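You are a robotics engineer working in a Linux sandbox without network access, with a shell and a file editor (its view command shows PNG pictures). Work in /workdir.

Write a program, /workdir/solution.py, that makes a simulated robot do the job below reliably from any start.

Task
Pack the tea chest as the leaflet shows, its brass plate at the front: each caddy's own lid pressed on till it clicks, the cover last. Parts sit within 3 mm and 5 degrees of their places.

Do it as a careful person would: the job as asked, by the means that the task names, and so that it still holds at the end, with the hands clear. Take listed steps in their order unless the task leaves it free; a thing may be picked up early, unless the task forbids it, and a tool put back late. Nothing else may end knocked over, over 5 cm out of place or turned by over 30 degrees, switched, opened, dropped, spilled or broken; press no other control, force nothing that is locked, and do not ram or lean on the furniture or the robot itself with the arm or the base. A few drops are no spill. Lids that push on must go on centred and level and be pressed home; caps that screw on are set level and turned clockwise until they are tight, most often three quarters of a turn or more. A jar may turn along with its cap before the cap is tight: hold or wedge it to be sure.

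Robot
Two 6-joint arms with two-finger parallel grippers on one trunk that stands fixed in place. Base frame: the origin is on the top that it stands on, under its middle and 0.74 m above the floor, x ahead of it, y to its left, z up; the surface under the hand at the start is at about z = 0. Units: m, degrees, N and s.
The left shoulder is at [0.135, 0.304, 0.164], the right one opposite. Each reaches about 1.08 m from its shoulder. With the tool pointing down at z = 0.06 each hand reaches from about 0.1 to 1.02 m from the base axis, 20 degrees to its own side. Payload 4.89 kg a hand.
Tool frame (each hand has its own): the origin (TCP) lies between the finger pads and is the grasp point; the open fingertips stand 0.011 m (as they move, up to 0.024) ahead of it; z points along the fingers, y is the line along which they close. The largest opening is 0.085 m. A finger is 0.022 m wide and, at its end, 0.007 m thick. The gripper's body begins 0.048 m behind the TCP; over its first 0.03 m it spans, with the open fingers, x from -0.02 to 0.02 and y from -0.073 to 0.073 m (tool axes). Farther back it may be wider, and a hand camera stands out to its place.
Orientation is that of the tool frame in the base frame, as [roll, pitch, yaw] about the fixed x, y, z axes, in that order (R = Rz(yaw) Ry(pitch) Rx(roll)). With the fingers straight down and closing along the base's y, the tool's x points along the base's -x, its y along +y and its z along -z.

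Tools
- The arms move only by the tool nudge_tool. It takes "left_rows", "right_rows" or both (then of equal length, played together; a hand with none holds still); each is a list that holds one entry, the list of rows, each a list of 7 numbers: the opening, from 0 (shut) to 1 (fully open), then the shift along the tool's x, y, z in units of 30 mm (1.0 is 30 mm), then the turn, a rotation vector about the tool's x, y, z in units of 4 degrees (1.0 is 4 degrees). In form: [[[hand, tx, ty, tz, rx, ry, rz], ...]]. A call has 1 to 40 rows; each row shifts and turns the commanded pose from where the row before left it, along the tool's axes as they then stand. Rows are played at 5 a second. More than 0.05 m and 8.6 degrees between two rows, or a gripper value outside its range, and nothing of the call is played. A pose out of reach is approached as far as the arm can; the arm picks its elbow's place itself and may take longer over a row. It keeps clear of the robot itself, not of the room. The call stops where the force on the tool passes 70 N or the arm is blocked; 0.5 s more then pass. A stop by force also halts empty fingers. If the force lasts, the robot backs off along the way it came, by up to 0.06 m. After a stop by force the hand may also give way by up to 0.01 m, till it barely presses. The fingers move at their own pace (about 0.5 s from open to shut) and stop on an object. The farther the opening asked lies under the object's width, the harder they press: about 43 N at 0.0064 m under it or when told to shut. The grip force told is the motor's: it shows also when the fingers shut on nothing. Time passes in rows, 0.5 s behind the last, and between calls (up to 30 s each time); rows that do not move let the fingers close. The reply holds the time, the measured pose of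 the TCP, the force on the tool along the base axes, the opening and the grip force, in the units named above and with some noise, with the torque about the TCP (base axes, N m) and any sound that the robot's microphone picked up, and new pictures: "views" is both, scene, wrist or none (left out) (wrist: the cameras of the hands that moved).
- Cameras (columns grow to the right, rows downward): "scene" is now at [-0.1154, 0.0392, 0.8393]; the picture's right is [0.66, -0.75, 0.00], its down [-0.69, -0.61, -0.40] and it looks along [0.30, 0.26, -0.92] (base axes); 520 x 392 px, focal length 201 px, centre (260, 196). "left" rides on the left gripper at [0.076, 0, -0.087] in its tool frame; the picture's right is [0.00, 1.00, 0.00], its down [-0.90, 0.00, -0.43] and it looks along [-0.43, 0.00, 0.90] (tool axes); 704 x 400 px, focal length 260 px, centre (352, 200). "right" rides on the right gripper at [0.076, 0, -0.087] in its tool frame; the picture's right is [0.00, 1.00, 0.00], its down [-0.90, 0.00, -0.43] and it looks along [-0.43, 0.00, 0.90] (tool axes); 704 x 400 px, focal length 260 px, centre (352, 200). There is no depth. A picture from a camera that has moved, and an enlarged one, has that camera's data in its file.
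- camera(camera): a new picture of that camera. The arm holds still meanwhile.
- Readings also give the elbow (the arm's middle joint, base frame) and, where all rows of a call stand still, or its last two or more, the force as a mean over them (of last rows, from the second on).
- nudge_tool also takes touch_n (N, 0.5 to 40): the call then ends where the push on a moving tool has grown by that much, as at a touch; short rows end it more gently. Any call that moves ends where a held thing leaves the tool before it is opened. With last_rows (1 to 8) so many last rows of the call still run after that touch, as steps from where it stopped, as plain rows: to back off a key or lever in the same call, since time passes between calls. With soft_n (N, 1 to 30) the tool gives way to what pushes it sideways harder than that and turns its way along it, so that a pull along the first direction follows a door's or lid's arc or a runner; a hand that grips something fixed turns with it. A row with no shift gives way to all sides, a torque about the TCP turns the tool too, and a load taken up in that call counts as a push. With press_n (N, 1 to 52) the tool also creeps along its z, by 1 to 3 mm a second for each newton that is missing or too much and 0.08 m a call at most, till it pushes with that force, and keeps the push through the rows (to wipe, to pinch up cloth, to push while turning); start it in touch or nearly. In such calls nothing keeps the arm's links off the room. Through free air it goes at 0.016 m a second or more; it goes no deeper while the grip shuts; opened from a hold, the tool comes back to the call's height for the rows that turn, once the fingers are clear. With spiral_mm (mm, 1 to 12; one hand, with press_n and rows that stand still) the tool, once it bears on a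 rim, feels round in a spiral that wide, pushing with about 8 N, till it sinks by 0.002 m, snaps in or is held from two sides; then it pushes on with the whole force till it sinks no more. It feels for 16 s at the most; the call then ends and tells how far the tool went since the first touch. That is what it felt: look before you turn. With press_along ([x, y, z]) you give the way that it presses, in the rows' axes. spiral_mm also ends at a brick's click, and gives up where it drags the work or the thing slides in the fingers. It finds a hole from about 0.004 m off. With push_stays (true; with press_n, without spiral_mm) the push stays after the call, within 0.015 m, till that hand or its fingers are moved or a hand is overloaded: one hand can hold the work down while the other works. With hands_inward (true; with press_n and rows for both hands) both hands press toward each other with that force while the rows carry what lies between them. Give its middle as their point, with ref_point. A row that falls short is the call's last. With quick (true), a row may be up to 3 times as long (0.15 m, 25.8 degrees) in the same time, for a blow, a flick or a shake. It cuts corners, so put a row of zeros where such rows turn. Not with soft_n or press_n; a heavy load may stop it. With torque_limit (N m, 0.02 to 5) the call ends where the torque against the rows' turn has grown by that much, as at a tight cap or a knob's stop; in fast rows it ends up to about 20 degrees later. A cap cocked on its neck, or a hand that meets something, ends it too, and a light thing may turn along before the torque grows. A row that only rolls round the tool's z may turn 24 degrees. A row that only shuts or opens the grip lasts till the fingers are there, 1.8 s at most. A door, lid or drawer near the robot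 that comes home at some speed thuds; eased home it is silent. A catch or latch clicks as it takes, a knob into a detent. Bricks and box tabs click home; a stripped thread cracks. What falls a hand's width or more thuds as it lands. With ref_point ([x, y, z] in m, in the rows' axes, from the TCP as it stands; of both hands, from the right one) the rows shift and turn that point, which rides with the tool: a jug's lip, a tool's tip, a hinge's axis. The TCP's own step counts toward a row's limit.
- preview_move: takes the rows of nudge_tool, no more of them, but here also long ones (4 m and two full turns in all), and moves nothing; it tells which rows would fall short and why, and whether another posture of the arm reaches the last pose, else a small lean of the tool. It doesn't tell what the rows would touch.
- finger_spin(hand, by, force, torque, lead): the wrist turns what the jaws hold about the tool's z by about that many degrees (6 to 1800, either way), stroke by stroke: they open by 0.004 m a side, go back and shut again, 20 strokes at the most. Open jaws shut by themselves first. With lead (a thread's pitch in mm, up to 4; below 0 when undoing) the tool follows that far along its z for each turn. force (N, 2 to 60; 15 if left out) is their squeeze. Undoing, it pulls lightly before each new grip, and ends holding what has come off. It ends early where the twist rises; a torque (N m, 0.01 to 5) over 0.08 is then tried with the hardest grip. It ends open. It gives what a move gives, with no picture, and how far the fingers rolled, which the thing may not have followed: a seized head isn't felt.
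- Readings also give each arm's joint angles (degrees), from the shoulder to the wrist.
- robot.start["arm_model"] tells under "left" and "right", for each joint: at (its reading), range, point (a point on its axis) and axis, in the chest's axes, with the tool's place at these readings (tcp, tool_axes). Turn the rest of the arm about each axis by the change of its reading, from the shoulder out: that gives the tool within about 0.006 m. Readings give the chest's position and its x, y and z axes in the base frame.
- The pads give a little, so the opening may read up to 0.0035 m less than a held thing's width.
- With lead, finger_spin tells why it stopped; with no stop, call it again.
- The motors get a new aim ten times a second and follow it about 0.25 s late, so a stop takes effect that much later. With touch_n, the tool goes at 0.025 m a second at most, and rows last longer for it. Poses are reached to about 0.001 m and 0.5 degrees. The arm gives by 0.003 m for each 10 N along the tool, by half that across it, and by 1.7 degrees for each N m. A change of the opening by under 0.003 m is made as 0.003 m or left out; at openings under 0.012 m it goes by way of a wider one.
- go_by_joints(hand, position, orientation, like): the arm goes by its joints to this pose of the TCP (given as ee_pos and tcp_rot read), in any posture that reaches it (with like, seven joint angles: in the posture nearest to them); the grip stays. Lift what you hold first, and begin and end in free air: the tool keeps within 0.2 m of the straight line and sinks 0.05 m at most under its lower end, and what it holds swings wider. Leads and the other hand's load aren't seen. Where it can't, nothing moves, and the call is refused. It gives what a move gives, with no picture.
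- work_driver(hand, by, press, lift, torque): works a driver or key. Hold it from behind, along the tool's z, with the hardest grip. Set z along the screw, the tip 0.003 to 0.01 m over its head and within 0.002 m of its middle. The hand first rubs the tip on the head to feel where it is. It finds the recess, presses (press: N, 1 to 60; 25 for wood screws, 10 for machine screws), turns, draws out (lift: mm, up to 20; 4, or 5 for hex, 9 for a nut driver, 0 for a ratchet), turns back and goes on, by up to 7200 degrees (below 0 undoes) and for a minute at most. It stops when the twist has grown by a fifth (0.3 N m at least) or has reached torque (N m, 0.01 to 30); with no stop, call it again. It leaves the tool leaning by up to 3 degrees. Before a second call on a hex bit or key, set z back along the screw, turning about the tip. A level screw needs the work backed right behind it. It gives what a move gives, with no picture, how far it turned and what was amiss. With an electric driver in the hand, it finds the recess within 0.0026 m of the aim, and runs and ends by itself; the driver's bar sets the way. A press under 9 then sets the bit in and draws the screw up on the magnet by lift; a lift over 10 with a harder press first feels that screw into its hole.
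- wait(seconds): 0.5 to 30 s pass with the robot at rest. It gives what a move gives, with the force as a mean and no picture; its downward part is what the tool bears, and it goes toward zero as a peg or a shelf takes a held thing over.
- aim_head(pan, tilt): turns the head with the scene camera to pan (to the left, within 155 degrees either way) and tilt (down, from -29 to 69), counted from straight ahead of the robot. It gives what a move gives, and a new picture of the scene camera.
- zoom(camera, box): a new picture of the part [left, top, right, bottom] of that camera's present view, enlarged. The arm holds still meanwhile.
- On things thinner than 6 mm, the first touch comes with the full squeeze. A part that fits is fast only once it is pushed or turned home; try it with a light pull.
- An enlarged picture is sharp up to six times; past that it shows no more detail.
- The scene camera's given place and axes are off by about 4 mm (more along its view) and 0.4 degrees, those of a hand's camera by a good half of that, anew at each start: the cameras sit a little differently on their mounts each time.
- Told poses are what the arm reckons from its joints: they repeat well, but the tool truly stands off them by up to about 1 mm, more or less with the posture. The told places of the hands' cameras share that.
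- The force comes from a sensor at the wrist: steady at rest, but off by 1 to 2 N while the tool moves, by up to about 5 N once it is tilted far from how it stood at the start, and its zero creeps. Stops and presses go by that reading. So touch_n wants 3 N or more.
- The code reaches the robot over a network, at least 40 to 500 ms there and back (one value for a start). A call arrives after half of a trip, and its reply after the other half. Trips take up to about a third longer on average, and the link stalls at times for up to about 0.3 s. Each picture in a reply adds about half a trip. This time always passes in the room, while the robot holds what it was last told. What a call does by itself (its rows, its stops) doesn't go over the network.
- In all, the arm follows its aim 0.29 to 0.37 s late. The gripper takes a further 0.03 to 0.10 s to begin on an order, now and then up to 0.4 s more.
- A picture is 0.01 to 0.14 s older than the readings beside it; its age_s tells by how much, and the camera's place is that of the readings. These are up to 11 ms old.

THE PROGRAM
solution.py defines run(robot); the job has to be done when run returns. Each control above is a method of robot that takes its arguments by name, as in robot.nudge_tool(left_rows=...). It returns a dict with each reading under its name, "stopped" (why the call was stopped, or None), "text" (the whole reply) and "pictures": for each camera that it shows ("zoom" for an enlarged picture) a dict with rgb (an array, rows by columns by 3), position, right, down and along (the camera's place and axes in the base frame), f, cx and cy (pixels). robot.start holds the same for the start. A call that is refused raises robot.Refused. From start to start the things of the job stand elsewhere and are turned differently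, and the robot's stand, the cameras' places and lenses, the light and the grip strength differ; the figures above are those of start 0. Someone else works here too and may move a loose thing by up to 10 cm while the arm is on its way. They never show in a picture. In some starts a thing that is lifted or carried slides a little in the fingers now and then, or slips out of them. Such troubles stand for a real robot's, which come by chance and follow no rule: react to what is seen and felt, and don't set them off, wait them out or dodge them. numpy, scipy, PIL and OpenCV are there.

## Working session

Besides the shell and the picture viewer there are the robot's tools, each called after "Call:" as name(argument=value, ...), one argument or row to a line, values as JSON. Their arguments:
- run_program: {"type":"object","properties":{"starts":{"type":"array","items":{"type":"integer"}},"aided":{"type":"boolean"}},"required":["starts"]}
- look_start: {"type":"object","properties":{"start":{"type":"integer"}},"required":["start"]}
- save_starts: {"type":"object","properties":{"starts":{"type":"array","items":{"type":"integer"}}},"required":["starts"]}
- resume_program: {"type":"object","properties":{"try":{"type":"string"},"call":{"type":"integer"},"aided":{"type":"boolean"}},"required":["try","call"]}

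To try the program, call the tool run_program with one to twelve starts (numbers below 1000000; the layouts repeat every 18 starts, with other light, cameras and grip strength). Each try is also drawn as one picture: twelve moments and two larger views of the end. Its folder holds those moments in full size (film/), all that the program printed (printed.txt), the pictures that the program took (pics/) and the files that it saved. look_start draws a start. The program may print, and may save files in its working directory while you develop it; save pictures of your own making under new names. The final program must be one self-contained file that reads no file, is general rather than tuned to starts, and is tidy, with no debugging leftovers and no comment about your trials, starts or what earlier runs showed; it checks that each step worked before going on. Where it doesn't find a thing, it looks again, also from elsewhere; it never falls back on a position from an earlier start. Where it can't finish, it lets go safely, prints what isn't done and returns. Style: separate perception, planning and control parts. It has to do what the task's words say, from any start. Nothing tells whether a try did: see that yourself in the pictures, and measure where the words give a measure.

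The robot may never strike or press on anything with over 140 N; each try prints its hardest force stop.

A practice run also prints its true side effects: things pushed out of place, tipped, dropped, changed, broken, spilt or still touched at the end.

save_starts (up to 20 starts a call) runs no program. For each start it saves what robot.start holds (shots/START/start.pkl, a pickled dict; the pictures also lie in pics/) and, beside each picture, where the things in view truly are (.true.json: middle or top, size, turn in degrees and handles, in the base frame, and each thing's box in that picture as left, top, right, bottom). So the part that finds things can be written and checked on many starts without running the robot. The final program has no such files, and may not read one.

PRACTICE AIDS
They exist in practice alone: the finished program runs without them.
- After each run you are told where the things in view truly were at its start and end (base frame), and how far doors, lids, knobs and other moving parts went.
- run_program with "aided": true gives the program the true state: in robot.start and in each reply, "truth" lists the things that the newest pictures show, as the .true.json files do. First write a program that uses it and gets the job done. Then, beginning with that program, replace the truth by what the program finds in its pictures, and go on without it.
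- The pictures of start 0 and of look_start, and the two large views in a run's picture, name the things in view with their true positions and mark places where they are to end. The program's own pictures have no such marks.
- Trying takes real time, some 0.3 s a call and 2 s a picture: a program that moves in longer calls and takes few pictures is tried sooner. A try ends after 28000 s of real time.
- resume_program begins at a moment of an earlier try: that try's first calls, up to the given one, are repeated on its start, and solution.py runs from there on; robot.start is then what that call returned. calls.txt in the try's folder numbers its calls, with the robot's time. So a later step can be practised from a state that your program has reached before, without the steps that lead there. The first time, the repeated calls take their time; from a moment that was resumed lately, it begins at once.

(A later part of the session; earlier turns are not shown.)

```bash
cd /workdir; cat src/40_perception.py src/45_finding.py
```

```text
# ---------------------------------------------------------------- perception: pictures

class View:
    """One picture and the camera that took it."""

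    def __init__(self, picture, hand, mount_error):
        axes = np.column_stack([picture["right"], picture["down"], picture["along"]])
        self.told_pose = pose(picture["position"], Rotation.from_matrix(axes).as_matrix())
        self.pose = self.told_pose @ twist(mount_error)
        self.hand = hand
        self.f = picture["f"]
        self.centre = np.array([picture["cx"], picture["cy"]]) - 0.5
        self.size = np.array(picture["rgb"].shape[1::-1])
        self.image = cv2.GaussianBlur(picture["rgb"].astype(np.float32), (0, 0), 0.8)
        self.contrast = contrast_of(self.image)
        self.table_colour = np.median(self.image[::4, ::4], axis=(0, 1))

    @property
    def eye(self):
        return self.pose[:3, 3]

    def project(self, points, camera=None):
        seen = apply(inv(self.pose if camera is None else camera), points)
        return seen[..., :2] / np.maximum(seen[..., 2:], 1e-3) * self.f + self.centre

    def frames(self, points):
        pixels = self.project(points)
        return ((pixels > 2) & (pixels < self.size - 3)).all(axis=-1)

    def shows(self, points, things=()):
        """Which points lie in the picture with neither the hand nor these things before them."""
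        shown = self.frames(points)
        for thing in (self.hand, *things):
            into_own = inv(thing.pose)
            eye, own = apply(into_own, self.eye), apply(into_own, points)
            for solid in thing.kind.solids:
                shown &= ~solid.hides(eye, own)
        return shown

    def colours(self, points):
        return sample(self.image, self.project(points))


def sample(image, pixels):
    """The image at these pixels, which may be a list or a grid."""
    grid = pixels.reshape(-1, pixels.shape[-2], 2).astype(np.float32)
    values = cv2.remap(image, grid, None, cv2.INTER_LINEAR, borderMode=cv2.BORDER_REPLICATE)
    return values.reshape(*pixels.shape[:-1], -1)


def contrast_of(image):
    """Each colour's slope along the columns and along the rows, relative to its brightness."""
    brightness = cv2.GaussianBlur(image, (0, 0), 4) + 20
    return [cv2.Sobel(image, cv2.CV_32F, dx, 1 - dx, scale=1 / 8) / brightness for dx in (1, 0)]


# ---------------------------------------------------------------- perception: fitting outlines

FAINT_EDGE = 0.012      # contrast per pixel of an edge that counts by half


class Outline:
    """A thing's visible outline, and the picture's edges within some reach across it."""

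    def __init__(self, view, thing, others, reach):
        self.view = view
        eye = apply(inv(thing.pose), view.eye)
        pieces = [(*piece, np.full(len(piece[0]), shape.shade))
                  for shape in thing.kind.solids + thing.kind.marks if shape.shade is not None
                  for piece in shape.outline(eye)]
        points, directions, inward, shade = [np.concatenate(column) for column in zip(*pieces)]
        shown = view.shows(apply(thing.pose, points), [thing, *others])
        self.share_shown = shown.mean()
        self.points, shade = points[shown], shade[shown]
        if not shown.any():
            return

        def image_step(steps):
            return view.project(apply(thing.pose, self.points + MM * steps[shown])) - self.pixels

        self.pixels = view.project(apply(thing.pose, self.points))
        along = unit(image_step(directions))
        self.normals = along[:, ::-1] * (1, -1)
        self.normals *= np.where((self.normals * image_step(inward)).sum(axis=1) < 0, -1, 1)[:, None]
        self.pixel_size = norm(apply(thing.pose, self.points) - view.eye, axis=1) / view.f
        self.half = int(np.clip(reach / self.pixel_size.min() + 2, 3, 60))

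        spots = self.pixels[:, None] + np.arange(-self.half, self.half + 1)[:, None] * self.normals[:, None]
        slopes = np.mean([[sample(slope, spots + aside * along[:, None]) for slope in view.contrast]
                          for aside in (-1.5, 0, 1.5)], axis=0)
        across, lengthwise = [np.einsum("inkc,ni->nkc", slopes, way) for way in (self.normals, along)]
        self.strength = np.where(shade[:, None] == 0, norm(across, axis=-1) / np.sqrt(3),
                                 shade[:, None] * across.mean(axis=-1))
        clean = np.maximum(self.strength - 1.5 * norm(lengthwise, axis=-1) / np.sqrt(3), 0)
        crest = self.strength >= maximum_filter1d(self.strength, 3, axis=1)
        self.edges = crest * clean ** 2 / (clean ** 2 + FAINT_EDGE ** 2)
        self.edges[:, [0, -1]] = 0

    def offsets(self, thing_pose, camera=None):
        """How far each point moves across the outline, in pixels, with the thing at another pose."""
        moved = self.view.project(apply(thing_pose, self.points), camera)
        return ((moved - self.pixels) * self.normals).sum(axis=1)

    def nearest_edges(self):
        """For each point the offset of its likeliest edge, and how much that edge counts."""
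        steps = np.arange(-self.half, self.half + 1)
        liking = self.edges * np.sqrt(np.abs(self.strength)) * np.exp(-(steps / self.half) ** 2)
        rows, best = np.arange(len(self.points)), np.clip(liking.argmax(axis=1), 1, 2 * self.half - 1)
        before, peak, after = [self.strength[rows, best + k] for k in (-1, 0, 1)]
        between = np.clip((after - before) / (2 * np.maximum(2 * peak - before - after, 1e-6)), -1, 1)
        return steps[best] + between, self.edges[rows, best]


def looseness(x=0, y=0, z=0, roll=0, pitch=0, yaw=0):
    """How far a pose may be off, in mm and degrees, along and about its own axes."""
    return np.r_[np.array([x, y, z]) * MM, np.radians([roll, pitch, yaw])]


def fit(view, thing, loose, others=(), pivot=None):
    """The thing moved so that its outline lies on the picture's edges, or None if out of sight.

    It moves along and about the axes of the pivot (its own, if none is given).
    """
    pivot = thing.pose if pivot is None else pivot
    in_pivot, free = inv(pivot) @ thing.pose, np.flatnonzero(loose)

    def moved(amounts):
        return pivot @ twist(np.eye(6)[:, free] @ amounts * loose) @ in_pivot

    extent = max(norm(apply(in_pivot, solid.corners()), axis=1).max() for solid in thing.kind.solids)
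    outline = Outline(view, thing, others, 2.5 * np.hypot(loose[:3].max(), extent * loose[3:].max()))
    if len(outline.points) < 12:
        return None
    amounts = best_overlay(outline, np.column_stack([outline.offsets(moved(step / 10)) * 10
                                                     for step in np.eye(len(free))]))
    for reach in (1.0 * MM, 0.5 * MM):
        outline = Outline(view, thing.at(moved(amounts)), others, reach)
        if len(outline.points) < 12:
            return None
        offsets, weights = outline.nearest_edges()
        amounts = least_squares(lambda a: np.r_[weights * (outline.offsets(moved(a)) - offsets), 0.5 * a],
                                amounts, loss="cauchy", f_scale=0.7).x
    misses = np.abs(outline.offsets(moved(amounts)) - offsets)
    agreeing = weights * (misses < 0.8 + 0.4 * MM / outline.pixel_size)
    return replace(thing, pose=moved(amounts), support=float(agreeing.mean()))


def fit_held(view, thing, tool):
    """A held thing where it truly sits between the fingers, or None if it is not there."""
    pads = tool @ pose((0, 0, 0.012))
    held = fit(view, thing, looseness(2, 0.3, 2, 0, 2, 1 if thing.kind is COVER else 0), pivot=pads)
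    return held if held and held.support > 0.4 else None


def best_overlay(outline, leverage):
    """The amounts of each free move that put most of an outline on edges, by narrowing trials."""
    chance = np.random.default_rng(0)
    rows, best = np.arange(len(outline.points)), np.zeros(leverage.shape[1])
    typical = np.median(norm(leverage, axis=1))
    for width in (1.0, 0.5, 0.25, 0.12):
        slack = 2 * round(0.15 * width * typical) + 3
        reward = uniform_filter1d(maximum_filter1d(outline.edges, slack, axis=1), 3, axis=1)
        trials = np.vstack([best, best + width * chance.standard_normal((250 * len(best), len(best)))])
        columns = np.clip(np.rint(trials @ leverage.T).astype(int) + outline.half, 0, 2 * outline.half)
        best = trials[np.argmax(reward[rows, columns].mean(axis=1) - 0.004 * (trials ** 2).sum(axis=1))]
    return best


def mount_error_from(views, chest, others):
    """How a hand's camera sits off its told place, from pictures of the chest with the hand turned."""
    loose = np.r_[looseness(2, 2, 2, 0.3, 0.3, 0.3), looseness(10, 10, 0.01, 0.01, 0.01, 3)]
    fitted = [fit(view, chest, looseness(4, 4, 2, yaw=1.5), others) for view in views]
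    outlines = [Outline(view, found, others, 0.7 * MM) for view, found in zip(views, fitted)
                if found and found.support > 0.55]
    if len(outlines) < 2:
        return None
    edges = [outline.nearest_edges() for outline in outlines]

    def misses(amounts):
        error, shift = np.split(amounts * loose, 2)
        return np.concatenate([2 * amounts] + [
            weights * (outline.offsets(chest.pose @ twist(shift), outline.view.told_pose @ twist(error))
                       - offsets) for outline, (offsets, weights) in zip(outlines, edges)])

    rough = least_squares(misses, np.zeros(12)).x
    error, shift = np.split(least_squares(misses, rough, loss="soft_l1", f_scale=0.7).x * loose, 2)
    return error, chest.at(chest.pose @ twist(shift))


# ---------------------------------------------------------------- perception: finding things

def rectangle(half_x, half_y, middle=0.0):
    """Points round a rectangle and its normals there, as complex numbers, from half sizes in mm."""
    xs, ys = np.arange(-half_x, half_x, 1.0), np.arange(-half_y, half_y, 1.0)
    points = np.r_[xs + 1j * half_y, xs - 1j * half_y, half_x + 1j * ys, -half_x + 1j * ys]
    return middle + points * MM, np.r_[np.full(2 * len(xs), 1j), np.ones(2 * len(ys))]


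def circle(radius):
    normals = np.exp(2j * np.pi * np.arange(160) / 160)
    return normals * radius * MM, normals


# What each kind shows from above: the height of that figure, the figure, and a cell size for it.
TOP_FIGURES = {
    CHEST: (0.042, [rectangle(60, 89)], 2 * MM),
    COVER: (0.051, [rectangle(66, 95), rectangle(50, 79)], 2 * MM),
    FULL_RACK: (0.048, [rectangle(2, 55, x) for x in RACK_SLOTS], 1.5 * MM),
    CADDY: (0.060, [circle(21)], 1.2 * MM),
    LID: (0.015, [circle(24)], 1.2 * MM),
}
ROUND = (CADDY, LID)


def edge_directions(view, z, cell):
    """The picture laid flat at a height: its corner, and each cell's edge at twice its angle."""
    eye = view.eye
    corners = np.array(list(product(*zip((0, 0), view.size))))
    rays = np.column_stack([(corners - view.centre) / view.f, np.ones(4)]) @ view.pose[:3, :3].T
    spread = rays[:, :2] / np.maximum(-rays[:, 2:], 1e-3) * (eye[2] - z)
    low, high = [eye[:2] + np.clip(end, -0.45, 0.45) for end in (spread.min(axis=0), spread.max(axis=0))]
    xs, ys = np.meshgrid(*[np.arange(a, b, cell) for a, b in zip(low, high)], indexing="ij")
    points = np.stack([xs, ys, np.full_like(xs, z)], axis=-1)
    smooth = cv2.GaussianBlur(view.image, (0, 0), 0.5 * cell * view.f / (eye[2] - z))
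    along_y, along_x = contrast_of(sample(smooth, view.project(points)))
    slope = along_x + 1j * along_y
    power = (np.abs(slope) ** 2).mean(axis=-1) + (1.5 * FAINT_EDGE) ** 2
    return low, (slope ** 2).mean(axis=-1) / power * view.frames(points)


def sightings(view, kind, most):
    """The likeliest rough poses of a kind's top figure in a picture."""
    z, figures, cell = TOP_FIGURES[kind]
    points, normals = [np.concatenate(column) for column in zip(*figures)]
    low, directions = edge_directions(view, z, cell)
    shape = [cv2.getOptimalDFTSize(n + int(np.abs(points).max() / cell)) for n in directions.shape]
    spectrum = fft2(directions, shape)
    yaws = [0] if kind in ROUND else np.arange(-90, 90, 3)
    scores = []
    for yaw in yaws:
        spin, stencil = np.exp(1j * np.radians(yaw)), np.zeros(shape, np.complex64)
        cells = np.round(points * spin / cell)
        np.add.at(stencil, (cells.real.astype(int), cells.imag.astype(int)), (normals * spin) ** 2)
        match = ifft2(spectrum * fft2(stencil).conj()).real / len(points)
        scores.append(match[:directions.shape[0], :directions.shape[1]])
    score, which = np.max(scores, axis=0), np.argmax(scores, axis=0)
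    peaks = np.argwhere((score == maximum_filter(score, int(0.03 / cell))) & (score > 0.3))
    peaks = sorted(peaks, key=lambda peak: -score[tuple(peak)])[:most]
    return [Thing(kind, upright(*(low + peak * cell), 0, yaws[which[tuple(peak)]])) for peak in peaks]


def find_all(view, kind, others=()):
    """Every thing of a kind that stands on the table in a picture, the best seen first."""
    loose = looseness(2, 2, yaw=0 if kind in ROUND else 1.5)
    fitted = [fit(view, guess, loose, others) for guess in sightings(view, kind, 14 if kind in ROUND else 3)]
    return sorted((thing for thing in fitted if thing and looks_like(view, thing)),
                  key=lambda thing: -thing.support)


# ---------------------------------------------------------------- perception: looks

# A tint is redness, blueness and lightness, measured against the table's.
TINT_AXES = np.array([[1, -1, 0], [-0.5, -0.5, 1], [0.2, 0.2, 0.2]])
PAINTS = {"red": (0.95, -0.28, -0.22), "green": (-0.86, 0.06, -0.2), "blue": (-0.66, 1.23, -0.15),
          "yellow": (0.05, -1.07, 0.0), "white": (-0.11, 0.32, 0.0), "black": (-0.12, 0.4, -0.52)}
SHEEN = np.array([-0.03, 0.1, -0.07])       # what any glossy paint fades to
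PAINTED_SPOTS = {LID: ring(0.012, 0.015, 24),
                 CADDY: np.vstack([ring(0.0229, 0.05, 96), ring(0.024, 0.047, 48)])}


def tints(view, thing, points, others=()):
    """The tints at those of a thing's points that are in sight."""
    points = apply(thing.pose, points)
    seen = view.colours(points)[view.shows(points, [thing, *others])]
    return np.log((seen + 10) / (view.table_colour + 10)) @ TINT_AXES.T


def tint(view, thing, points):
    seen = tints(view, thing, points)
    return np.median(seen, axis=0) if len(seen) else np.full(3, np.nan)


def grain(view, thing, z):
    """How speckled a round thing's top is: tea leaves are, paint is not."""
    rings = [apply(thing.pose, ring(radius * MM, z, 90)) for radius in (9, 11, 13, 15, 17)]
    grey = view.colours(np.array(rings)).mean(axis=-1)
    return np.abs(grey - np.roll(grey, 4, axis=1)).mean() / (grey.mean() + 10)


LEAST_SUPPORT = {CHEST: 0.55, FULL_RACK: 0.6, LONG: 0.5, SHORT: 0.5, CADDY: 0.6, LID: 0.7, COVER: 0.68}


def looks_like(view, thing):
    """Whether a fitted outline also has the looks of its kind."""
    if thing.support < LEAST_SUPPORT[thing.kind]:
        return False
    if thing.kind is CADDY:
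        return grain(view, thing, 0.058) > 0.06
    if thing.kind is LID:
        stands_out = norm(tint(view, thing, PAINTED_SPOTS[LID]) - tint(view, thing, ring(0.034, 0, 36)))
        return grain(view, thing, 0.015) < 0.05 and stands_out > 0.25
    if thing.kind is FULL_RACK:
        plate = [(x, y, 0.004) for x in (-0.053, -0.024, -0.016, 0.016, 0.024, 0.053)
                 for y in np.linspace(-0.035, 0.035, 8)]
        _, blueness, lightness = tints(view, thing, plate).T
        return ((blueness > 0.2) & (lightness < -0.1)).sum() > 0.75 * len(blueness)
    return True


def colour_misfits(view, thing):
    """How badly each paint explains a caddy's or a lid's tint. From afar a thin rim looks faded."""
    seen = np.minimum(tint(view, thing, PAINTED_SPOTS[thing.kind]), (np.inf, np.inf, 0)) - SHEEN
    paints = np.array(list(PAINTS.values())) - SHEEN
    faintest = 0.2 if norm(view.eye - thing.place) / view.f > 0.6 * MM else 0.8
    strengths = np.clip(paints @ seen / (paints ** 2).sum(axis=1), faintest, 1.1)
    return norm(seen - strengths[:, None] * paints, axis=1)


def shows_plate(view, chest):
    """Whether the chest's front is much yellower in its middle than beside it."""
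    middle, beside = [tint(view, chest, [(-0.067, side * y, z) for y in ys for side in (-1, 1) for z in (0.014, 0.02)])
                      for ys in (np.arange(0, 0.02, 0.002), np.arange(0.036, 0.056, 0.002))]
    return beside[1] - middle[1] > 0.15


# The centred lines of print on a label: their height, half their width in degrees, and how much
# each counts. The blank strips lie between and beside them.
PRINT_LINES = ((0.034, 29, 1.0), (0.026, 42, 0.4), (0.0195, 12, 1.0))
BLANK_STRIPS = (0.0375, 0.0305, 0.0222, 0.016)


def label_yaw(view, caddy, others):
    """The caddy's turn as its label tells it, or None if no print is in sight."""
    toward_eye = np.degrees(np.arctan2(*(view.eye - caddy.place)[1::-1]))
    angles = np.arange(-60, 61)

    def strip(z):
        spots = np.radians(toward_eye + angles)
        return caddy.place + np.column_stack([0.024 * np.cos(spots), 0.024 * np.sin(spots), z + 0 * spots])

    def lightness(z):
        return np.log(np.mean([view.colours(strip(z + dz * MM)) for dz in (-0.5, 0, 0.5)], axis=(0, 2)) + 5)

    blanks = [lightness(z) for z in BLANK_STRIPS]
    middles, score = np.arange(-100, 101), 0
    for (z, half_width, weight), above, below in zip(PRINT_LINES, blanks, blanks[1:]):
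        ink = maximum_filter1d((above + below) / 2 - lightness(z), 5) / np.cos(np.radians(angles))
        evidence = (np.clip(ink / 0.08, 0, 1) - 0.5) * view.shows(strip(z), others)
        within = np.clip(half_width + 2 - np.abs(angles - middles[:, None]), -3, 3) / 6 + 0.5
        score = score + weight * within @ (evidence * np.cos(np.radians(angles)))
    return toward_eye + 180 + middles[score.argmax()] if score.max() > 3 else None


# ---------------------------------------------------------------- perception: telling things apart

class Census:
    """Gathers sightings from picture after picture, and puts the wanted names to them."""
    KINDS = {"chest": CHEST, "rack": FULL_RACK, "cover": COVER, "caddy": CADDY, "lid": LID}

    def __init__(self, names, known):
        self.wanted = {name: self.KINDS[name.split()[-1]] for name in names}
        self.known = known
        self.groups = []

    def add(self, view):
        for kind in set(self.wanted.values()):
            for thing in find_all(view, kind, self.known):
                if any(other.kind is kind and apart(other.pose, thing.pose) < 0.015 for other in self.known):
                    continue
                misfits = colour_misfits(view, thing) if kind in ROUND else np.zeros(1)
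                same = [group for group in self.groups
                        if group[0][0].kind is kind and apart(group[0][0].pose, thing.pose) < 0.015]
                if not same:
                    self.groups.append([])
                (same or self.groups)[-1].append((thing, misfits))

    def identify(self):
        """The best sighting for each name that has a fitting one."""
        def misfit(name, group):
            things, misfits = zip(*group)
            if things[0].kind is not self.wanted[name]:
                return 9
            colour = list(PAINTS).index(name.split()[0]) if things[0].kind in ROUND else 0
            return np.nan_to_num(np.mean(misfits, axis=0)[colour], nan=1) - 0.02 * sum(t.support for t in things)

        names = list(self.wanted)
        costs = np.array([[min(misfit(name, group), 0.35) for group in self.groups] for name in names])
        return {names[row]: max((thing for thing, _ in self.groups[column]), key=lambda thing: thing.support)
                for row, column in zip(*linear_sum_assignment(costs)) if costs[row, column] < 0.35}


def dividers_in_rack(view, others):
    """The rack, its long divider, and the short ones from the nearer on; None if they are not all seen."""
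    for full in find_all(view, FULL_RACK, others)[:1]:
        rack = Thing(RACK, full.pose)
        slots = [full.pose @ upright(x, 0, 0.004) for x in RACK_SLOTS]
        choices = []
        for long_slot in slots:
            in_order = sorted(slots, key=lambda slot: apart(slot, long_slot))
            guesses = [Thing(kind, slot) for kind, slot in zip((LONG, SHORT, SHORT), in_order)]
            choices.append([fit(view, guess, looseness(1, 3), [*others, rack, *(g for g in guesses if g is not guess)])
                            for guess in guesses])
        whole = [dividers for dividers in choices if all(dividers)]
        if whole:
            return rack, *max(whole, key=lambda dividers: sum(divider.support for divider in dividers))
    return None
```

```bash
cd /workdir; cat src/50_planning.py src/60_control.py
```

```text
# ---------------------------------------------------------------- planning: what the leaflet shows

@dataclass(frozen=True, eq=False)
class Part:
    """One step of the leaflet: a thing and its seat in the chest's axes."""
    name: str
    kind: Kind
    seat: np.ndarray


FLOOR = 0.008
CELLS = {"green": (0.029, 0.058), "red": (0.029, 0.0), "yellow": (0.029, -0.058),
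         "blue": (-0.029, 0.058), "white": (-0.029, 0.0), "black": (-0.029, -0.058)}
LEAFLET = [
    Part("long divider", LONG, upright(0, 0, FLOOR)),
    Part("first short divider", SHORT, upright(0, 0.029, FLOOR, 90)),
    Part("second short divider", SHORT, upright(0, -0.029, FLOOR, 90)),
    *[Part(f"{colour} caddy", CADDY, upright(*cell, FLOOR)) for colour, cell in CELLS.items()],
    *[Part(f"{colour} lid", LID, upright(*cell, FLOOR + 0.05)) for colour, cell in CELLS.items()],
    Part("cover", COVER, upright(0, 0, 0.034)),
]


def same_looking_turns(kind):
    """The turns about its own z after which a thing looks as before."""
    return {CADDY: (0,), LID: range(0, 360, 45)}.get(kind, (0, 180))


# ---------------------------------------------------------------- planning: reach and routes

class Reach:
    """Where one arm stands, and which ways and poses suit it."""
    SIDESTEP = 0.127        # the wrist passes the foot's axis at this distance
    WRIST_BEHIND_TCP = 0.242
    RING = 0.29             # routes keep this far from the foot's axis

    def __init__(self, side):
        self.sign = 1 if side == "left" else -1
        self.foot = np.array([0.06, 0.42 * self.sign])

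    def distance(self, point):
        return norm(point[:2] - self.foot)

    def wrist(self, tool):
        return tool[:3, 3] - self.WRIST_BEHIND_TCP * tool[:3, 2]

    def heading(self, tool):
        x, y = self.wrist(tool)[:2] - self.foot
        return np.degrees(np.arctan2(y, x) + self.sign * np.arcsin(min(1, self.SIDESTEP / np.hypot(x, y))))

    def shoulder(self, tool):
        return Thing(SHOULDER, upright(*self.foot, 0, self.heading(tool) - 90 * self.sign))

    def unwound_yaw(self, tool):
        """The hand's yaw, counted so that the wrist passes no stop between two such values."""
        return self.heading(tool) + wrap(yaw_of(tool) - self.heading(tool))

    def strain(self, tool):
        """How awkward a pose is: 0 if it is easy, infinite if it is plainly out of reach."""
        stretch = self.distance(self.wrist(tool))
        wrist_turn = abs(self.unwound_yaw(tool) - self.heading(tool))
        if not 0.195 < stretch < 0.93 or wrist_turn > 168:
            return np.inf
        return 30 * max(0.26 - stretch, stretch - 0.84, 0) + max(wrist_turn - 140, 0) / 30

    def parked(self, bearing, distance):
        angle = self.sign * bearing
        return hand_pose((*self.foot, 0.36) + turn("z", angle)[:, 0] * distance, angle)

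    def route(self, start, goal, height):
        """Legs of poses from start to goal, at that height or above and round the arm's own foot."""
        up, down = [at_height(end, max(end[2, 3], height)) for end in (start, goal)]
        out, back = [pose(self.off_foot(end[:3, 3]), end[:3, :3]) for end in (up, down)]
        return [line(start, up), line(up, out), self.sweep(out, back), line(back, down), line(down, goal)]

    def off_foot(self, points):
        spokes = points[..., :2] - self.foot
        lengths = np.maximum(norm(spokes, axis=-1, keepdims=True), self.RING)
        return np.concatenate([self.foot + unit(spokes) * lengths, points[..., 2:]], axis=-1)

    def sweep(self, start, goal):
        track = self.off_foot(np.linspace(start[:3, 3], goal[:3, 3], 400))
        run = np.r_[0, np.cumsum(norm(np.diff(track, axis=0), axis=1) + 1e-9)]
        first, last = self.unwound_yaw(start), self.unwound_yaw(goal)
        lean = turn("z", -first) @ start[:3, :3]
        change = rotation_vector(lean.T @ turn("z", -last) @ goal[:3, :3])
        return [pose([np.interp(share * run[-1], run, column) for column in track.T],
                     turn("z", first + share * (last - first)) @ lean
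                     @ Rotation.from_rotvec(share * change).as_matrix())
                for share in shares(run[-1], abs(last - first) + np.degrees(norm(change)))]


def shares(length, degrees):
    """How much of a move is done after each of its rows."""
    count = int(np.ceil(max(length / 0.044, degrees / 8) - 1e-4))
    return np.arange(1, count + 1) / max(count, 1)


def line(start, goal):
    shift, change = goal[:3, 3] - start[:3, 3], rotation_vector(start[:3, :3].T @ goal[:3, :3])
    return [pose(start[:3, 3] + share * shift, start[:3, :3] @ Rotation.from_rotvec(share * change).as_matrix())
            for share in shares(norm(shift), np.degrees(norm(change)))]


def room(mover, obstacles):
    """The least distance between a thing and the obstacles, counted up to 2 cm."""
    least, points = 0.02, mover.points
    for obstacle in obstacles:
        near = points[norm(points - obstacle.middle, axis=1) < obstacle.kind.radius + least]
        if len(near):
            own = apply(inv(obstacle.pose), near)
            least = min(least, *(solid.distance(own).min() for solid in obstacle.kind.solids))
    return least


def awkwardness(tool):
    """A hand is best held upright with its camera toward the robot, away from unknown things."""
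    return tilt_of(tool @ pose(axes=FINGERS_DOWN)) / 12 + (wrap(yaw_of(tool)) / 100) ** 2


# ---------------------------------------------------------------- planning: where to look from

HAND_CAMERA = pose((0.076, 0, -0.087), turn("y", -25.3) @ turn("z", 90))      # in the tool's axes
FOCAL_LENGTH = 260
TRAVEL_HEIGHT = 0.15


def viewpoints(reach, point, yaw):
    """Tool poses from which the hand's camera sees a point, those nearest to this yaw first."""
    def cost(tool):
        return reach.strain(tool) + awkwardness(upright(0, 0, 0, -yaw) @ tool)

    tools = [hand_pose(point, yaw + aside, lean) @ pose(-apply(HAND_CAMERA, (0, -0.01, 0.24)))
             for aside in range(-180, 180, 30) for lean in (0, -15, 15)]
    return sorted((tool for tool in tools if np.isfinite(cost(tool)) and tool[2, 3] > 0.125), key=cost)


# ---------------------------------------------------------------- planning: grips and carries

@dataclass(frozen=True, eq=False)
class Grip:
    """The tool's pose in a thing's axes, the width that the fingers close on, and their opening before."""
    tool: np.ndarray
    width: float
    opening: float
    cost: float

    @property
    def release_opening(self):
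        return self.width + 0.007


def grips_at(tip_height, width, spins, leans, offsets=(0.0,), cost=0.0):
    """Grips whose fingertips reach down to a height on the thing, at offsets along its own y."""
    return [Grip(hand_pose((0, offset, tip_height + 0.011 * np.sin(np.radians(abs(lean)))), spin, lean)
                 @ pose((0, 0, -fingertip_reach(width))),
                 width, width + spare, cost + 15 * abs(offset) + (spare < 0.01))
            for spin, lean, offset, spare in product(spins, leans, offsets, (0.016, 0.005))]


def centred_between_fingers(in_hand, grip):
    """A thing's pose in the tool's axes once the closing fingers have lined it up."""
    x, _, z = in_hand[:3, 3]
    return pose((x, 0, z), grip.tool[:3, :3].T)


ALL_ROUND, CROSSWISE, SLIGHT = range(0, 360, 15), (-90, 90), (0, -10, 10, -20, 20)
GRIPS = {
    LONG: grips_at(0.017, 0.004, CROSSWISE, SLIGHT, (0, -0.048, 0.048)),
    SHORT: grips_at(0.017, 0.004, CROSSWISE, SLIGHT, (-0.022, 0.022, -0.034, 0.034)),
    CADDY: (grips_at(0.0522, 0.043, ALL_ROUND, SLIGHT)
            + grips_at(0.028, 0.048, ALL_ROUND, (0, -15, 15, -30, 30, -45, 45), cost=1)),
    LID: grips_at(0.003, 0.048, ALL_ROUND, SLIGHT),
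    COVER: grips_at(0.057, 0.022, ALL_ROUND, SLIGHT),
}
CARRY_CLEARANCE = 0.085     # of a carried thing's foot above the table
LEAST_ROOM = 0.001


@dataclass(frozen=True, eq=False)
class Carry:
    """A way to move a thing: its grip, the tool's pose at the pick, and the thing's pose at the end."""
    grip: Grip
    pick: np.ndarray
    goal: np.ndarray

    @property
    def drop(self):
        return self.goal @ self.grip.tool

    @property
    def height(self):
        return CARRY_CLEARANCE + self.grip.tool[2, 3]


def carries(reach, thing, goals, obstacles):
    """The ways for an arm to take a thing to one of the goals without touching others, best first."""
    costs = {}

    def pose_cost(tool, opening):
        key = (np.round(tool, 4) + 0.0).tobytes(), opening
        if key not in costs:
            costs[key] = reach.strain(tool) + awkwardness(tool)
            if np.isfinite(costs[key]):
                spare = room(hand_at(tool, opening), [*obstacles, reach.shoulder(tool)])
                costs[key] += max(0.008 - spare, 0) / 0.002 if spare > LEAST_ROOM else np.inf
        return costs[key]

    def cost(carry):
        picking = carry.grip.cost + pose_cost(carry.pick, carry.grip.opening)
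        return picking + pose_cost(carry.drop, carry.grip.release_opening) if np.isfinite(picking) else picking

    def load_clears_shoulder(carry):
        legs = reach.route(carry.pick, carry.drop, carry.height)
        return all(room(thing.at(tool @ inv(carry.grip.tool)), [reach.shoulder(tool)]) > 0.008
                   for leg in legs for tool in leg[::-2])

    options = [Carry(grip, thing.pose @ grip.tool, goal) for grip in GRIPS[thing.kind] for goal in goals]
    return filter(load_clears_shoulder, sorted((c for c in options if np.isfinite(cost(c))), key=cost))


def pressing_pose(tool, lid_pose):
    """The tool, turned as it is, with its shut fingertips' lowest edge on the middle of a lid's top."""
    lowest = (0.011 * np.sign(np.round(-tool[2, 0], 1)), 0, fingertip_reach(0))
    return pose(apply(lid_pose, (0, 0, 0.015)) - tool[:3, :3] @ lowest, tool[:3, :3])


# ---------------------------------------------------------------- control

class Setback(Exception):
    """A step went wrong in a way that a fresh look and another try may mend."""


class Arm:
    """One arm with its gripper and its camera."""
    WIDEST = 0.085
    PICTURE = np.array([704.0, 400.0])
    ASIDE, AWAY = [(35, 0.33)], [(35, 0.33), (110, 0.29), (140, 0.5)]      # bearings and distances

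    def __init__(self, robot, side):
        self.robot, self.side, self.reach = robot, side, Reach(side)
        self.mount_error = None
        self.opening = self.WIDEST
        self.parking = []
        self.sounds = ""
        self.read(robot.start)
        self.aim = self.tool

    def read(self, reply):
        def own(name):
            return reply.get(f"{self.side}_{name}")

        self.tool = pose(own("ee_pos"), Rotation.from_euler("xyz", own("tcp_rot"), degrees=True).as_matrix())
        self.gap = own("finger_gap")
        self.force = np.array(own("wrist_force") if own("mean force") is None else own("mean force"))
        self.torque = np.array(own("wrist_torque"))
        self.sounds += str(reply.get("heard") or "")

    def rows(self, poses):
        steps = [inv(before) @ after for before, after in zip([self.aim, *poses], poses)]
        rows = [[min(self.opening / self.WIDEST, 1), *step[:3, 3] / 0.03,
                 *np.degrees(rotation_vector(step[:3, :3])) / 4] for step in steps]
        return {f"{self.side}_rows": [np.array(rows).tolist()]}

    def can_follow(self, legs):
        """Whether the arm could run through these legs of poses, clear of the robot itself."""
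        thinned = ([tool for leg in legs for tool in leg[::-stride][::-1]] for stride in range(1, 20))
        poses = next(poses for poses in thinned if len(poses) <= 40)
        return not poses or "every row is in reach" in self.robot.preview_move(**self.rows(poses))["text"]

    def follow(self, poses, **options):
        """Run through poses, and tell why the arm stopped early if it did."""
        for first in range(0, len(poses), 40):
            batch = poses[first:first + 40]
            reply = self.robot.nudge_tool(**self.rows(batch), **options)
            self.read(reply)
            fell_short = norm(self.tool[:3, 3] - batch[-1][:3, 3]) > 0.012 and "press_n" not in options
            if reply["stopped"] or fell_short or "press_n" in options:
                self.aim = self.tool
                return reply["stopped"] or ("it fell short" if fell_short else None)
            self.aim = batch[-1]
        return None

    def run(self, poses, **options):
        stopped = self.follow(poses, **options)
        if stopped:
            raise Setback(f"the {self.side} arm stopped: {stopped}")

    def go(self, target, rest=0, **options):
        """Move in a straight line, then stand still for some rows."""
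        self.run(line(self.aim, target) + [target] * rest, **options)

    def rise(self, height=TRAVEL_HEIGHT):
        self.go(at_height(self.aim, max(self.aim[2, 3], height)))

    def route(self, target, height=TRAVEL_HEIGHT):
        return self.reach.route(self.aim, target, height)

    def fly(self, target, height=TRAVEL_HEIGHT):
        """Go to a pose through free air, and there bring the reckoned aim nearer to the readings."""
        self.run([tool for leg in self.route(target, height) for tool in leg] + [target])
        slip = inv(self.aim) @ self.tool
        self.aim = self.aim @ twist(0.3 * np.r_[slip[:3, 3], rotation_vector(slip[:3, :3])])

    def try_to_fly(self, target, height=TRAVEL_HEIGHT):
        possible = self.can_follow(self.route(target, height))
        if possible:
            self.fly(target, height)
        return possible

    def park(self, stations):
        """Go along these stations, or back along those passed, until the last one given."""
        while len(self.parking) < len(stations):
            self.fly(self.reach.parked(*stations[len(self.parking)]), 0.3)
            self.parking = stations[:len(self.parking) + 1]

    def come_back(self):
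        while len(self.parking) > 1:
            self.fly(self.reach.parked(*self.parking[-2]))
            self.parking = self.parking[:-1]
        self.parking = []

    def set_opening(self, opening):
        self.opening = opening
        self.run([self.aim])

    def holds(self, width):
        return self.opening == 0 and max(width - 0.004, 0.002) < self.gap < width + 0.003

    def picture(self, box):
        reply = self.robot.zoom(camera=self.side, box=[float(edge) for edge in box])
        return View(reply["pictures"]["zoom"], hand_at(self.tool, self.gap),
                    np.zeros(6) if self.mount_error is None else self.mount_error)

    def look_at(self, *things):
        """A picture enlarged round these things."""
        seen = apply(inv(self.tool @ HAND_CAMERA), np.vstack([thing.points for thing in things]))
        pixels = np.clip(self.PICTURE / 2 + FOCAL_LENGTH * seen[:, :2] / seen[:, 2:], 0, self.PICTURE)
        low, high = pixels.min(axis=0) - 18, pixels.max(axis=0) + 18
        half = self.PICTURE / 2 * np.clip(((high - low) / self.PICTURE).max(), 0.42, 1)
        middle = np.clip((low + high) / 2, half, self.PICTURE - half)
        return self.picture([*(middle - half), *(middle + half)])


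# Heights above its seat at which a part may catch on a rim.
RIMS = {LONG: (0.034, 0.0285), SHORT: (0.044, 0.034, 0.0285, 0.022), CADDY: (0.044,), LID: (0.010,), COVER: (0.008,)}
SEATED_WITHIN = 0.0028
FEELING_STEPS = 1.1 * MM * np.array([step for step in product(range(-2, 3), repeat=2) if any(step)])


def feel_into_seat(arm, seat, kind):
    """Lower a held part until it rests, trying each rim gently. Where it catches, feel round for the way in."""
    arm.go(shifted(seat, dz=RIMS[kind][0] + 0.005), rest=4)
    unloaded, aside = arm.force, np.zeros(2)

    def push_at(offset, height, **options):
        target = shifted(seat, *offset, height)
        arm.follow(line(arm.aim, target) + [target] * 2, **options)
        return arm.force[2] - unloaded[2]

    for height in [rim - beyond for rim in RIMS[kind] for beyond in (0.0013, 0.003)]:
        push = push_at(aside, height)
        if push > 2.2:
            off_rim = unit(np.cross(arm.torque, (0, 0, 1))[:2])
            hint = 0.2 * np.clip((arm.force - unloaded)[:2], -1, 1) + 0.05 * off_rim
            steps = sorted(FEELING_STEPS, key=lambda step: norm(step) - step @ hint)
            aside = next((aside + step for step in steps if push_at(aside + step, height) < push / 2), None)
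            if aside is None:
                raise Setback("it caught on a rim")
    push_at(aside, 0.002, touch_n=7)
    for height in np.arange(0, -0.007, -0.0015):
        if push_at(aside, max(height, arm.tool[2, 3] - seat[2, 3] - 0.003)) > 3.2:
            break
    if abs(arm.tool[2, 3] - seat[2, 3]) > SEATED_WITHIN:
        raise Setback(f"it came to rest {(arm.tool[2, 3] - seat[2, 3]) / MM:.0f} mm above its seat")


def press_until_click(arm, tool):
    """Press straight down with shut fingertips from just above this pose, harder and harder."""
    arm.go(shifted(tool, dz=0.012))
    arm.set_opening(0)
    arm.follow(line(arm.aim, shifted(tool, dz=-0.002)), touch_n=4)
    down = (arm.aim[:3, :3].T @ (0, 0, -1)).tolist()
    for force in (15, 25, 35, 45, 52):
        arm.follow([arm.aim] * 6, press_n=force, press_along=down)
        if arm.sounds:
            break
    arm.go(shifted(tool, dz=0.012))
```

```bash
cd /workdir; cat src/70_job.py; cat dev/hook.py; cat dev/build.sh
```

```text
# ---------------------------------------------------------------- the job

SURVEY_SPOTS = [(0.2, 0.2), (0.34, 0.2), (0.2, -0.2), (0.34, -0.2), (0.2, 0.62), (0.34, 0.62),
                (0.34, 0.42), (0.28, 0.0), (0.34, -0.45), (0.42, 0.2), (0.42, -0.2), (0.34, 0.85)]
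SURVEY_HEIGHT = 0.36
ABOVE_FINGERS = (138, 0, 566, 243)      # the part of a hand's picture that the fingers leave free
ATTEMPTS = 7


class Job:
    """What is known of the table, and the steps that pack the chest."""

    def __init__(self, robot):
        self.arms = [Arm(robot, "left"), Arm(robot, "right")]
        self.things = {}
        self.labels_read = set()
        self.clicked = set()
        self.done = []

    # ------------------------------------------------------------ the arms

    def other(self, arm):
        return self.arms[arm is self.arms[0]]

    def crowds(self, arm, points):
        """Whether work at these points needs the other arm turned right away."""
        return any(self.other(arm).reach.distance(point) < 0.38 for point in points)

    def arms_for(self, *points):
        """Each arm in turn, the better suited first, with the other one out of its way."""
        def trouble(arm):
            distances = [arm.reach.distance(point) for point in points]
            shooing = self.crowds(arm, points) and self.other(arm).parking != Arm.AWAY
            return (sum(max(0.27 - d, d - 0.84, 0) for d in distances)
                    + 0.02 * (arm is not self.arm) + 0.04 * shooing)

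        for arm in sorted(self.arms, key=trouble):
            if all(0.11 < arm.reach.distance(point) < 0.97 for point in points):
                self.take(arm, points)
                yield arm

    def take(self, arm, points):
        self.other(arm).park(Arm.AWAY if self.crowds(arm, points) else Arm.ASIDE)
        arm.come_back()
        self.arm = arm

    def visit(self, arm, tools, most=12):
        """Fly to each of these poses that the arm can reach, giving up after so many that it cannot."""
        for tool in tools:
            if room(hand_at(tool, arm.WIDEST), self.obstacles(arm)) < 0.008:
                continue
            arm.opening = arm.WIDEST
            if arm.try_to_fly(tool):
                yield tool
            elif (most := most - 1) == 0:
                return

    def views_from_all_sides(self, arm, thing, yaw=0.0, apart_by=55):
        taken = []
        fresh = (tool for tool in viewpoints(arm.reach, thing.middle, yaw)
                 if all(abs(wrap(yaw_of(tool) - before)) > apart_by for before in taken))
        for tool in self.visit(arm, fresh):
            taken.append(yaw_of(tool))
            yield arm.look_at(thing)

    def calibrate(self, arm):
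        """Learn once how this arm's camera sits on its mount, from pictures of the chest."""
        chest = self.things["chest"]
        if arm.mount_error is not None or arm.reach.distance(chest.place) > 0.97:
            return
        self.take(arm, [chest.place])
        views = list(islice(self.views_from_all_sides(arm, chest), 3))
        found = mount_error_from(views, chest, self.others("chest"))
        if found is None:
            self.lose("chest")
        arm.mount_error = found[0]
        self.note("chest", found[1])

    # ------------------------------------------------------------ knowing where things are

    def others(self, *names):
        return [thing for name, thing in self.things.items() if name not in names]

    def obstacles(self, arm, *but):
        idle = self.other(arm)
        return [*self.others(*but), idle.reach.shoulder(idle.tool)]

    def note(self, name, thing):
        """Keep a thing's new pose. What is packed moves with the chest."""
        if name == "chest":
            change = thing.pose @ inv(self.things[name].pose)
            for packed in self.done:
                self.things[packed] = self.things[packed].at(change @ self.things[packed].pose)
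        self.things[name] = thing

    def search(self, names, near=None):
        """Look over the table until all these things are found, first round a point if one is given."""
        stations = [] if near is None else [(near[:2], yaw) for yaw in (0, 70, -70)]
        census = Census(names, self.others(*names))
        for spot, yaw in stations + [(spot, 0) for spot in SURVEY_SPOTS]:
            tool = hand_pose((*spot, SURVEY_HEIGHT), yaw)
            for arm in self.arms_for(tool[:3, 3]):
                if any(True for _ in self.visit(arm, [tool])):
                    census.add(arm.picture(ABOVE_FINGERS))
                    break
            found = census.identify()
            if len(found) == len(names):
                break
        for name, thing in found.items():
            self.things.setdefault(name, thing)
            self.note(name, thing)
            self.labels_read.discard(name)
        if len(found) < len(names):
            raise Setback("not found: " + ", ".join(name for name in names if name not in found))

    def lose(self, name):
        """Search for a thing that is not where it was, and begin the step anew."""
        self.search([name], self.things[name].place)
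        raise Setback(f"the {name} was not where it had been")

    def refit(self, view, name, loose, *hiding):
        """Bring a thing's pose up to date from a picture, and tell whether it was there."""
        thing = fit(view, self.things[name], loose, [*self.others(name), *hiding])
        there = thing is not None and thing.support > LEAST_SUPPORT[thing.kind]
        if there:
            self.note(name, thing)
        return there

    def close_views(self, name, yaw=0.0, also=()):
        """Pictures of a thing from one side after another, by whichever arm can take them."""
        for arm in self.arms_for(self.things[name].place, *also):
            self.calibrate(arm)
            self.take(arm, [self.things[name].place])
            yield from self.views_from_all_sides(arm, self.things[name], yaw)

    def find_front(self):
        """Turn the chest's own axes so that its brass plate is at their front."""
        for half_turn in (0, 180):
            chest = self.things["chest"].at(self.things["chest"].pose @ upright(0, 0, 0, half_turn))
            self.things["plate"] = Thing(PLATE, chest.pose)
            view = next(self.close_views("plate", yaw_of(chest.pose)), None)
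            del self.things["plate"]
            if view and shows_plate(view, chest):
                self.things["chest"] = chest
                return
        raise Setback("the brass plate was not seen")

    def sort_out_rack(self):
        """Tell the dividers in the rack apart."""
        for view in islice(self.close_views("rack", yaw_of(self.things["rack"].pose)), 3):
            found = dividers_in_rack(view, self.others("rack"))
            if found:
                self.things.update(zip(("rack", *(part.name for part in LEAFLET[:3])), found))
                return
        self.lose("rack")

    def examine(self, part):
        """Look closely at a part on the table: its place, its colour and a caddy's label."""
        name, seen, misses = part.name, False, 0
        facing = yaw_of(self.things[name].pose) if part.kind in (LONG, SHORT) else 0
        for view in islice(self.close_views(name, facing, [self.things["chest"].place]), 4):
            if not self.refit(view, name, looseness(4, 4, yaw=0 if part.kind in ROUND else 2)):
                misses += 1
                if misses == 2:
                    break
                continue
            if part.kind in ROUND and not seen:
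                self.check_colour(view, part)
            seen = True
            if part.kind is not CADDY or name in self.labels_read or self.read_label(view, name):
                break
        if misses and not seen:
            self.lose(name)

    def check_colour(self, view, part):
        thing = self.things[part.name]
        names = [f"{colour} {part.kind.name}" for colour in PAINTS]
        misfits = colour_misfits(view, thing) + [np.inf if name in self.done else 0 for name in names]
        truly = names[misfits.argmin()]
        if truly != part.name:
            self.things[part.name], self.things[truly] = self.things[truly], thing
            self.labels_read -= {part.name, truly}
            raise Setback(f"that was the {truly}")

    def read_label(self, view, name):
        caddy = self.things[name]
        yaw = label_yaw(view, caddy, self.others(name))
        if yaw is not None:
            self.things[name] = caddy.at(upright(*caddy.place, yaw))
            self.labels_read.add(name)
        return yaw is not None

    # ------------------------------------------------------------ moving things

    def plan(self, name, goals):
        """An arm and a carry that take a thing to one of the goals, or None."""
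        thing = self.things[name]
        points = [thing.place, goals[0][:3, 3]]
        for arm in self.arms_for(*points):
            self.calibrate(arm)
            self.take(arm, points)
            for carry in islice(carries(arm.reach, thing, goals, self.obstacles(arm, name)), 40):
                if arm.can_follow(arm.route(carry.pick) + arm.reach.route(carry.pick, carry.drop, carry.height)):
                    return arm, carry
        return None

    def pick(self, arm, name, carry):
        grip = carry.grip
        arm.opening = grip.opening
        arm.fly(at_height(carry.pick, max(carry.pick[2, 3] + 0.03, 0.105)))
        thing = self.things[name]
        if not self.refit(arm.look_at(thing), name, looseness(2, 2, 0.5, yaw=0 if thing.kind in ROUND else 1)):
            raise Setback(f"the {name} was not under the hand")
        pick = at_height(self.things[name].pose @ grip.tool, carry.pick[2, 3])
        arm.go(at_height(pick, arm.aim[2, 3]))
        arm.go(pick, touch_n=6)
        arm.set_opening(0)
        if not arm.holds(grip.width):
            raise Setback(f"the fingers closed on {arm.gap / MM:.0f} mm")
        self.in_hand = centred_between_fingers(inv(arm.tool) @ self.things[name].pose, grip)
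        arm.rise(carry.height)

    def bring_over(self, arm, name, carry, *beneath):
        """Carry a held thing to where the camera sees both it and its goal, and measure it there."""
        above = at_height(carry.drop, carry.height + 0.015)
        ahead = shifted(above, *(-0.035 * unit(above[:2, 0])))
        if not (np.isfinite(arm.reach.strain(ahead)) and arm.try_to_fly(ahead, carry.height)):
            arm.fly(above, carry.height)
        if not arm.holds(carry.grip.width):
            raise Setback(f"the {name} slipped")
        self.things[name] = self.things[name].at(arm.tool @ self.in_hand)
        view = arm.look_at(self.things[name], *beneath)
        held = fit_held(view, self.things[name], arm.tool)
        if held is None:
            raise Setback(f"the {name} was not seen in the hand")
        self.things[name] = held
        self.in_hand = inv(arm.tool) @ held.pose
        return view

    def release(self, arm, name, grip):
        self.things[name] = self.things[name].at(arm.tool @ self.in_hand)
        arm.set_opening(grip.release_opening)

    def put_in(self, part):
        """Take a part from where it is to its seat, or to a better spot if no arm can do that."""
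        base = part.name.replace("lid", "caddy") if part.kind is LID else "chest"
        seat = upright(0, 0, 0.05) if part.kind is LID else part.seat
        goals = [self.things[base].pose @ seat @ upright(0, 0, 0, yaw) for yaw in same_looking_turns(part.kind)]
        found = self.plan(part.name, goals)
        if not found:
            raise Setback("no carry")
        arm, carry = found
        seat = inv(self.things[base].pose) @ carry.goal
        self.pick(arm, part.name, carry)
        view = self.bring_over(arm, part.name, carry, self.things[base])
        if not self.refit(view, base, looseness(2, 2, 0.7, yaw=0 if part.kind is LID else 1)):
            raise Setback(f"the {base} was not seen under the {part.name}")
        goal = self.things[base].pose @ seat
        tool = goal @ inv(self.in_hand)
        arm.go(at_height(tool, arm.aim[2, 3]))
        arm.sounds = ""
        feel_into_seat(arm, tool, part.kind)
        arm.go(shifted(arm.aim, dz=0.001))
        self.release(arm, part.name, carry.grip)
        self.things[part.name] = self.things[part.name].at(goal)
        if part.kind is LID and not arm.sounds:
            arm.go(shifted(arm.aim, dz=0.025))
            press_until_click(arm, pressing_pose(tool, goal))
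        if arm.sounds:
            self.clicked.add(part.name)
        arm.rise()

    def check_seated(self, part):
        view = next(self.close_views("chest", 30))
        self.refit(view, "chest", looseness(2, 2, 0.7, yaw=1))
        self.refit(view, part.name, looseness(2, 2, 1))

    def install(self, part):
        self.examine(part)
        self.put_in(part)
        self.check_seated(part)
        self.done.append(part.name)

    def pack(self):
        self.search(["chest", "rack", *(part.name for part in LEAFLET[3:])])
        self.find_front()
        self.sort_out_rack()
        for part in LEAFLET:
            for attempt in range(3):
                try:
                    self.install(part)
                    break
                except Setback as setback:
                    print(f"{part.name}: {setback}")
                    if self.arm.opening == 0 and self.arm.gap > 0.002:
                        return
                    self.arm.rise()
            else:
                return


def run(robot):
    Job(robot).pack()


# ======== dev hook ========
import pickle as _pk, traceback as _tb, time as _time
np.set_printoptions(precision=1, suppress=True, linewidth=200)
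_LOG = open('log.txt', 'w'); _S = dict(t=0, n=0, pics=0, truth=None, job=None); _SHOTS = []; _T = {}
def _log(*a):
    print(f"[{_S['n']} {_S['t']:.0f}s]", *a, file=_LOG, flush=True)
class _Robot:
    def __init__(s, r): s.r = r; s.start = r.start; s.Refused = r.Refused
    def __getattr__(s, name):
        f = getattr(s.r, name)
        def call(**k):
            t0, s0 = _time.time(), _S['t']; r = f(**k); _S['n'] += 1; _S['t'] = r.get('time') or _S['t']
            a = _T.setdefault(name + ('/short' if name == 'nudge_tool' and _S['t'] - s0 < 2.6 else ''), [0, 0, 0]); a[0] += 1; a[1] += _time.time() - t0; a[2] += _S['t'] - s0
            if r.get('pictures'): _S['truth'] = r.get('truth'); _S['pics'] += 1
            if name == 'preview_move' and 'every row' not in r['text']: _log('   preview', list(k)[0][:1], r['text'][r['text'].find('(row'):][:70])
            if r.get('stopped') or r.get('heard'): _log('   stopped', r.get('stopped'), 'heard', r.get('heard'))
            return r
        return call
def _p(T): return f"({T[0,3]*1000:.1f},{T[1,3]*1000:.1f},{T[2,3]*1000:.1f} y{yaw_of(T):.1f} t{min(tilt_of(T),180-tilt_of(T)):.1f})"
def _err(t):
    key = {'chest': 'tea chest', 'caddy': 'tea caddy', 'lid': 'caddy lid'}.get(t.kind.name, t.kind.name)
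    c = [q for q in _S['truth'] or [] if key in q['name']]
    if not c: return ''
    q = min(c, key=lambda q: norm(q['centre'] - t.middle))
    return f"err{(t.middle - q['centre']) * 1000} dyaw {wrap(yaw_of(t.pose) - q['yaw'] - 90, 360 if t.kind is CADDY else 180):.1f} tilt {q['tilt']} {q['name'].split()[0]}"
_fit = fit
def fit(view, thing, loose, others=(), pivot=None):
    import sys
    r = _fit(view, thing, loose, others, pivot); who = sys._getframe(1).f_code.co_name
    if who not in ('<listcomp>', 'find_all', 'dividers_in_rack'):
        _log(f"  fit#{len(_SHOTS)-1}", who, thing.kind.name, r and f"{r.support:.2f} {_p(r.pose)} moved{(r.middle - thing.middle) * 1000} {_err(r)}")
        _SHOTS[-1]['fits'].append((thing.kind.name, thing.pose, loose, pivot, r and r.pose, [(o.kind.name, o.pose) for o in others]))
    return r
_picture = Arm.picture
def _pic(s, box):
    v = _picture(s, box)
    _SHOTS.append(dict(call=_S['n'], pic=_S['pics'], side=s.side, tcp=s.tool, gap=s.gap, err=s.mount_error, truth=_S['truth'], fits=[], told=v.told_pose, f=v.f, centre=v.centre,
                       things={n: (t.kind.name, t.pose) for n, t in _S['job'].things.items()}))
    _log(f" picture#{len(_SHOTS)-1}", s.side, _p(s.tool), f"f{v.f:.0f}")
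    return v
Arm.picture = _pic
_follow = Arm.follow
def _f(s, poses, **k):
    r = _follow(s, poses, **k)
    if len(poses) > 1 and poses[-1] is poses[-2] or k: _log('      at', _p(s.tool), 'aim', poses[-1][:3, 3] * 1000, 'F', s.force, 'M', np.round(s.torque * 100), *k.values())
    return r
Arm.follow = _f
def _wrap(name):
    f = getattr(Job, name)
    def g(s, *a, **k):
        _log(name, *[getattr(x, 'name', None) or getattr(x, 'side', None) or (x if isinstance(x, str) else '') for x in a])
        try: r = f(s, *a, **k)
        except Setback as e: _log('SETBACK', name, e); raise
        if name == 'plan' and r: _log('  ->', r[0].side, 'pick', _p(r[1].pick), 'drop', _p(r[1].drop), 'w', r[1].grip.width)
        if name == 'pick': _log('  gap', a[0].gap)
        if name == 'read_label': _log('  label', r, _err(s.things[a[1]]))
        return r
    setattr(Job, name, g)
for _n in ('search', 'examine', 'plan', 'pick', 'read_label', 'release', 'check_seated', 'set_down', 'recover', 'centre'):
    if hasattr(Job, _n): _wrap(_n)
_init = Job.__init__
def _i(s, robot): _S['job'] = s; _init(s, robot)
Job.__init__ = _i
_run = run
def run(robot):
    t0 = _time.time()
    try: _run(_Robot(robot))
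    except Exception: _log(_tb.format_exc()); print(_tb.format_exc()[-600:])
    finally:
        _pk.dump(_SHOTS, open('log.pkl', 'wb'))
        _log({k: [round(x) for x in v] for k, v in _T.items()}); _log('END', _S['job'].done, f"real {_time.time()-t0:.0f} cpu {_time.process_time():.0f}")
        print(len(_S['job'].done), 'done', f"real {_time.time()-t0:.0f} cpu {_time.process_time():.0f} sim {_S['t']:.0f} calls {_S['n']} pics {_S['pics']}")
#!/bin/bash
cd /workdir; cat src/*.py > solution.py; [ "$1" = dev ] && cat dev/hook.py >> solution.py; python3 -m py_compile solution.py && wc -l solution.py
```

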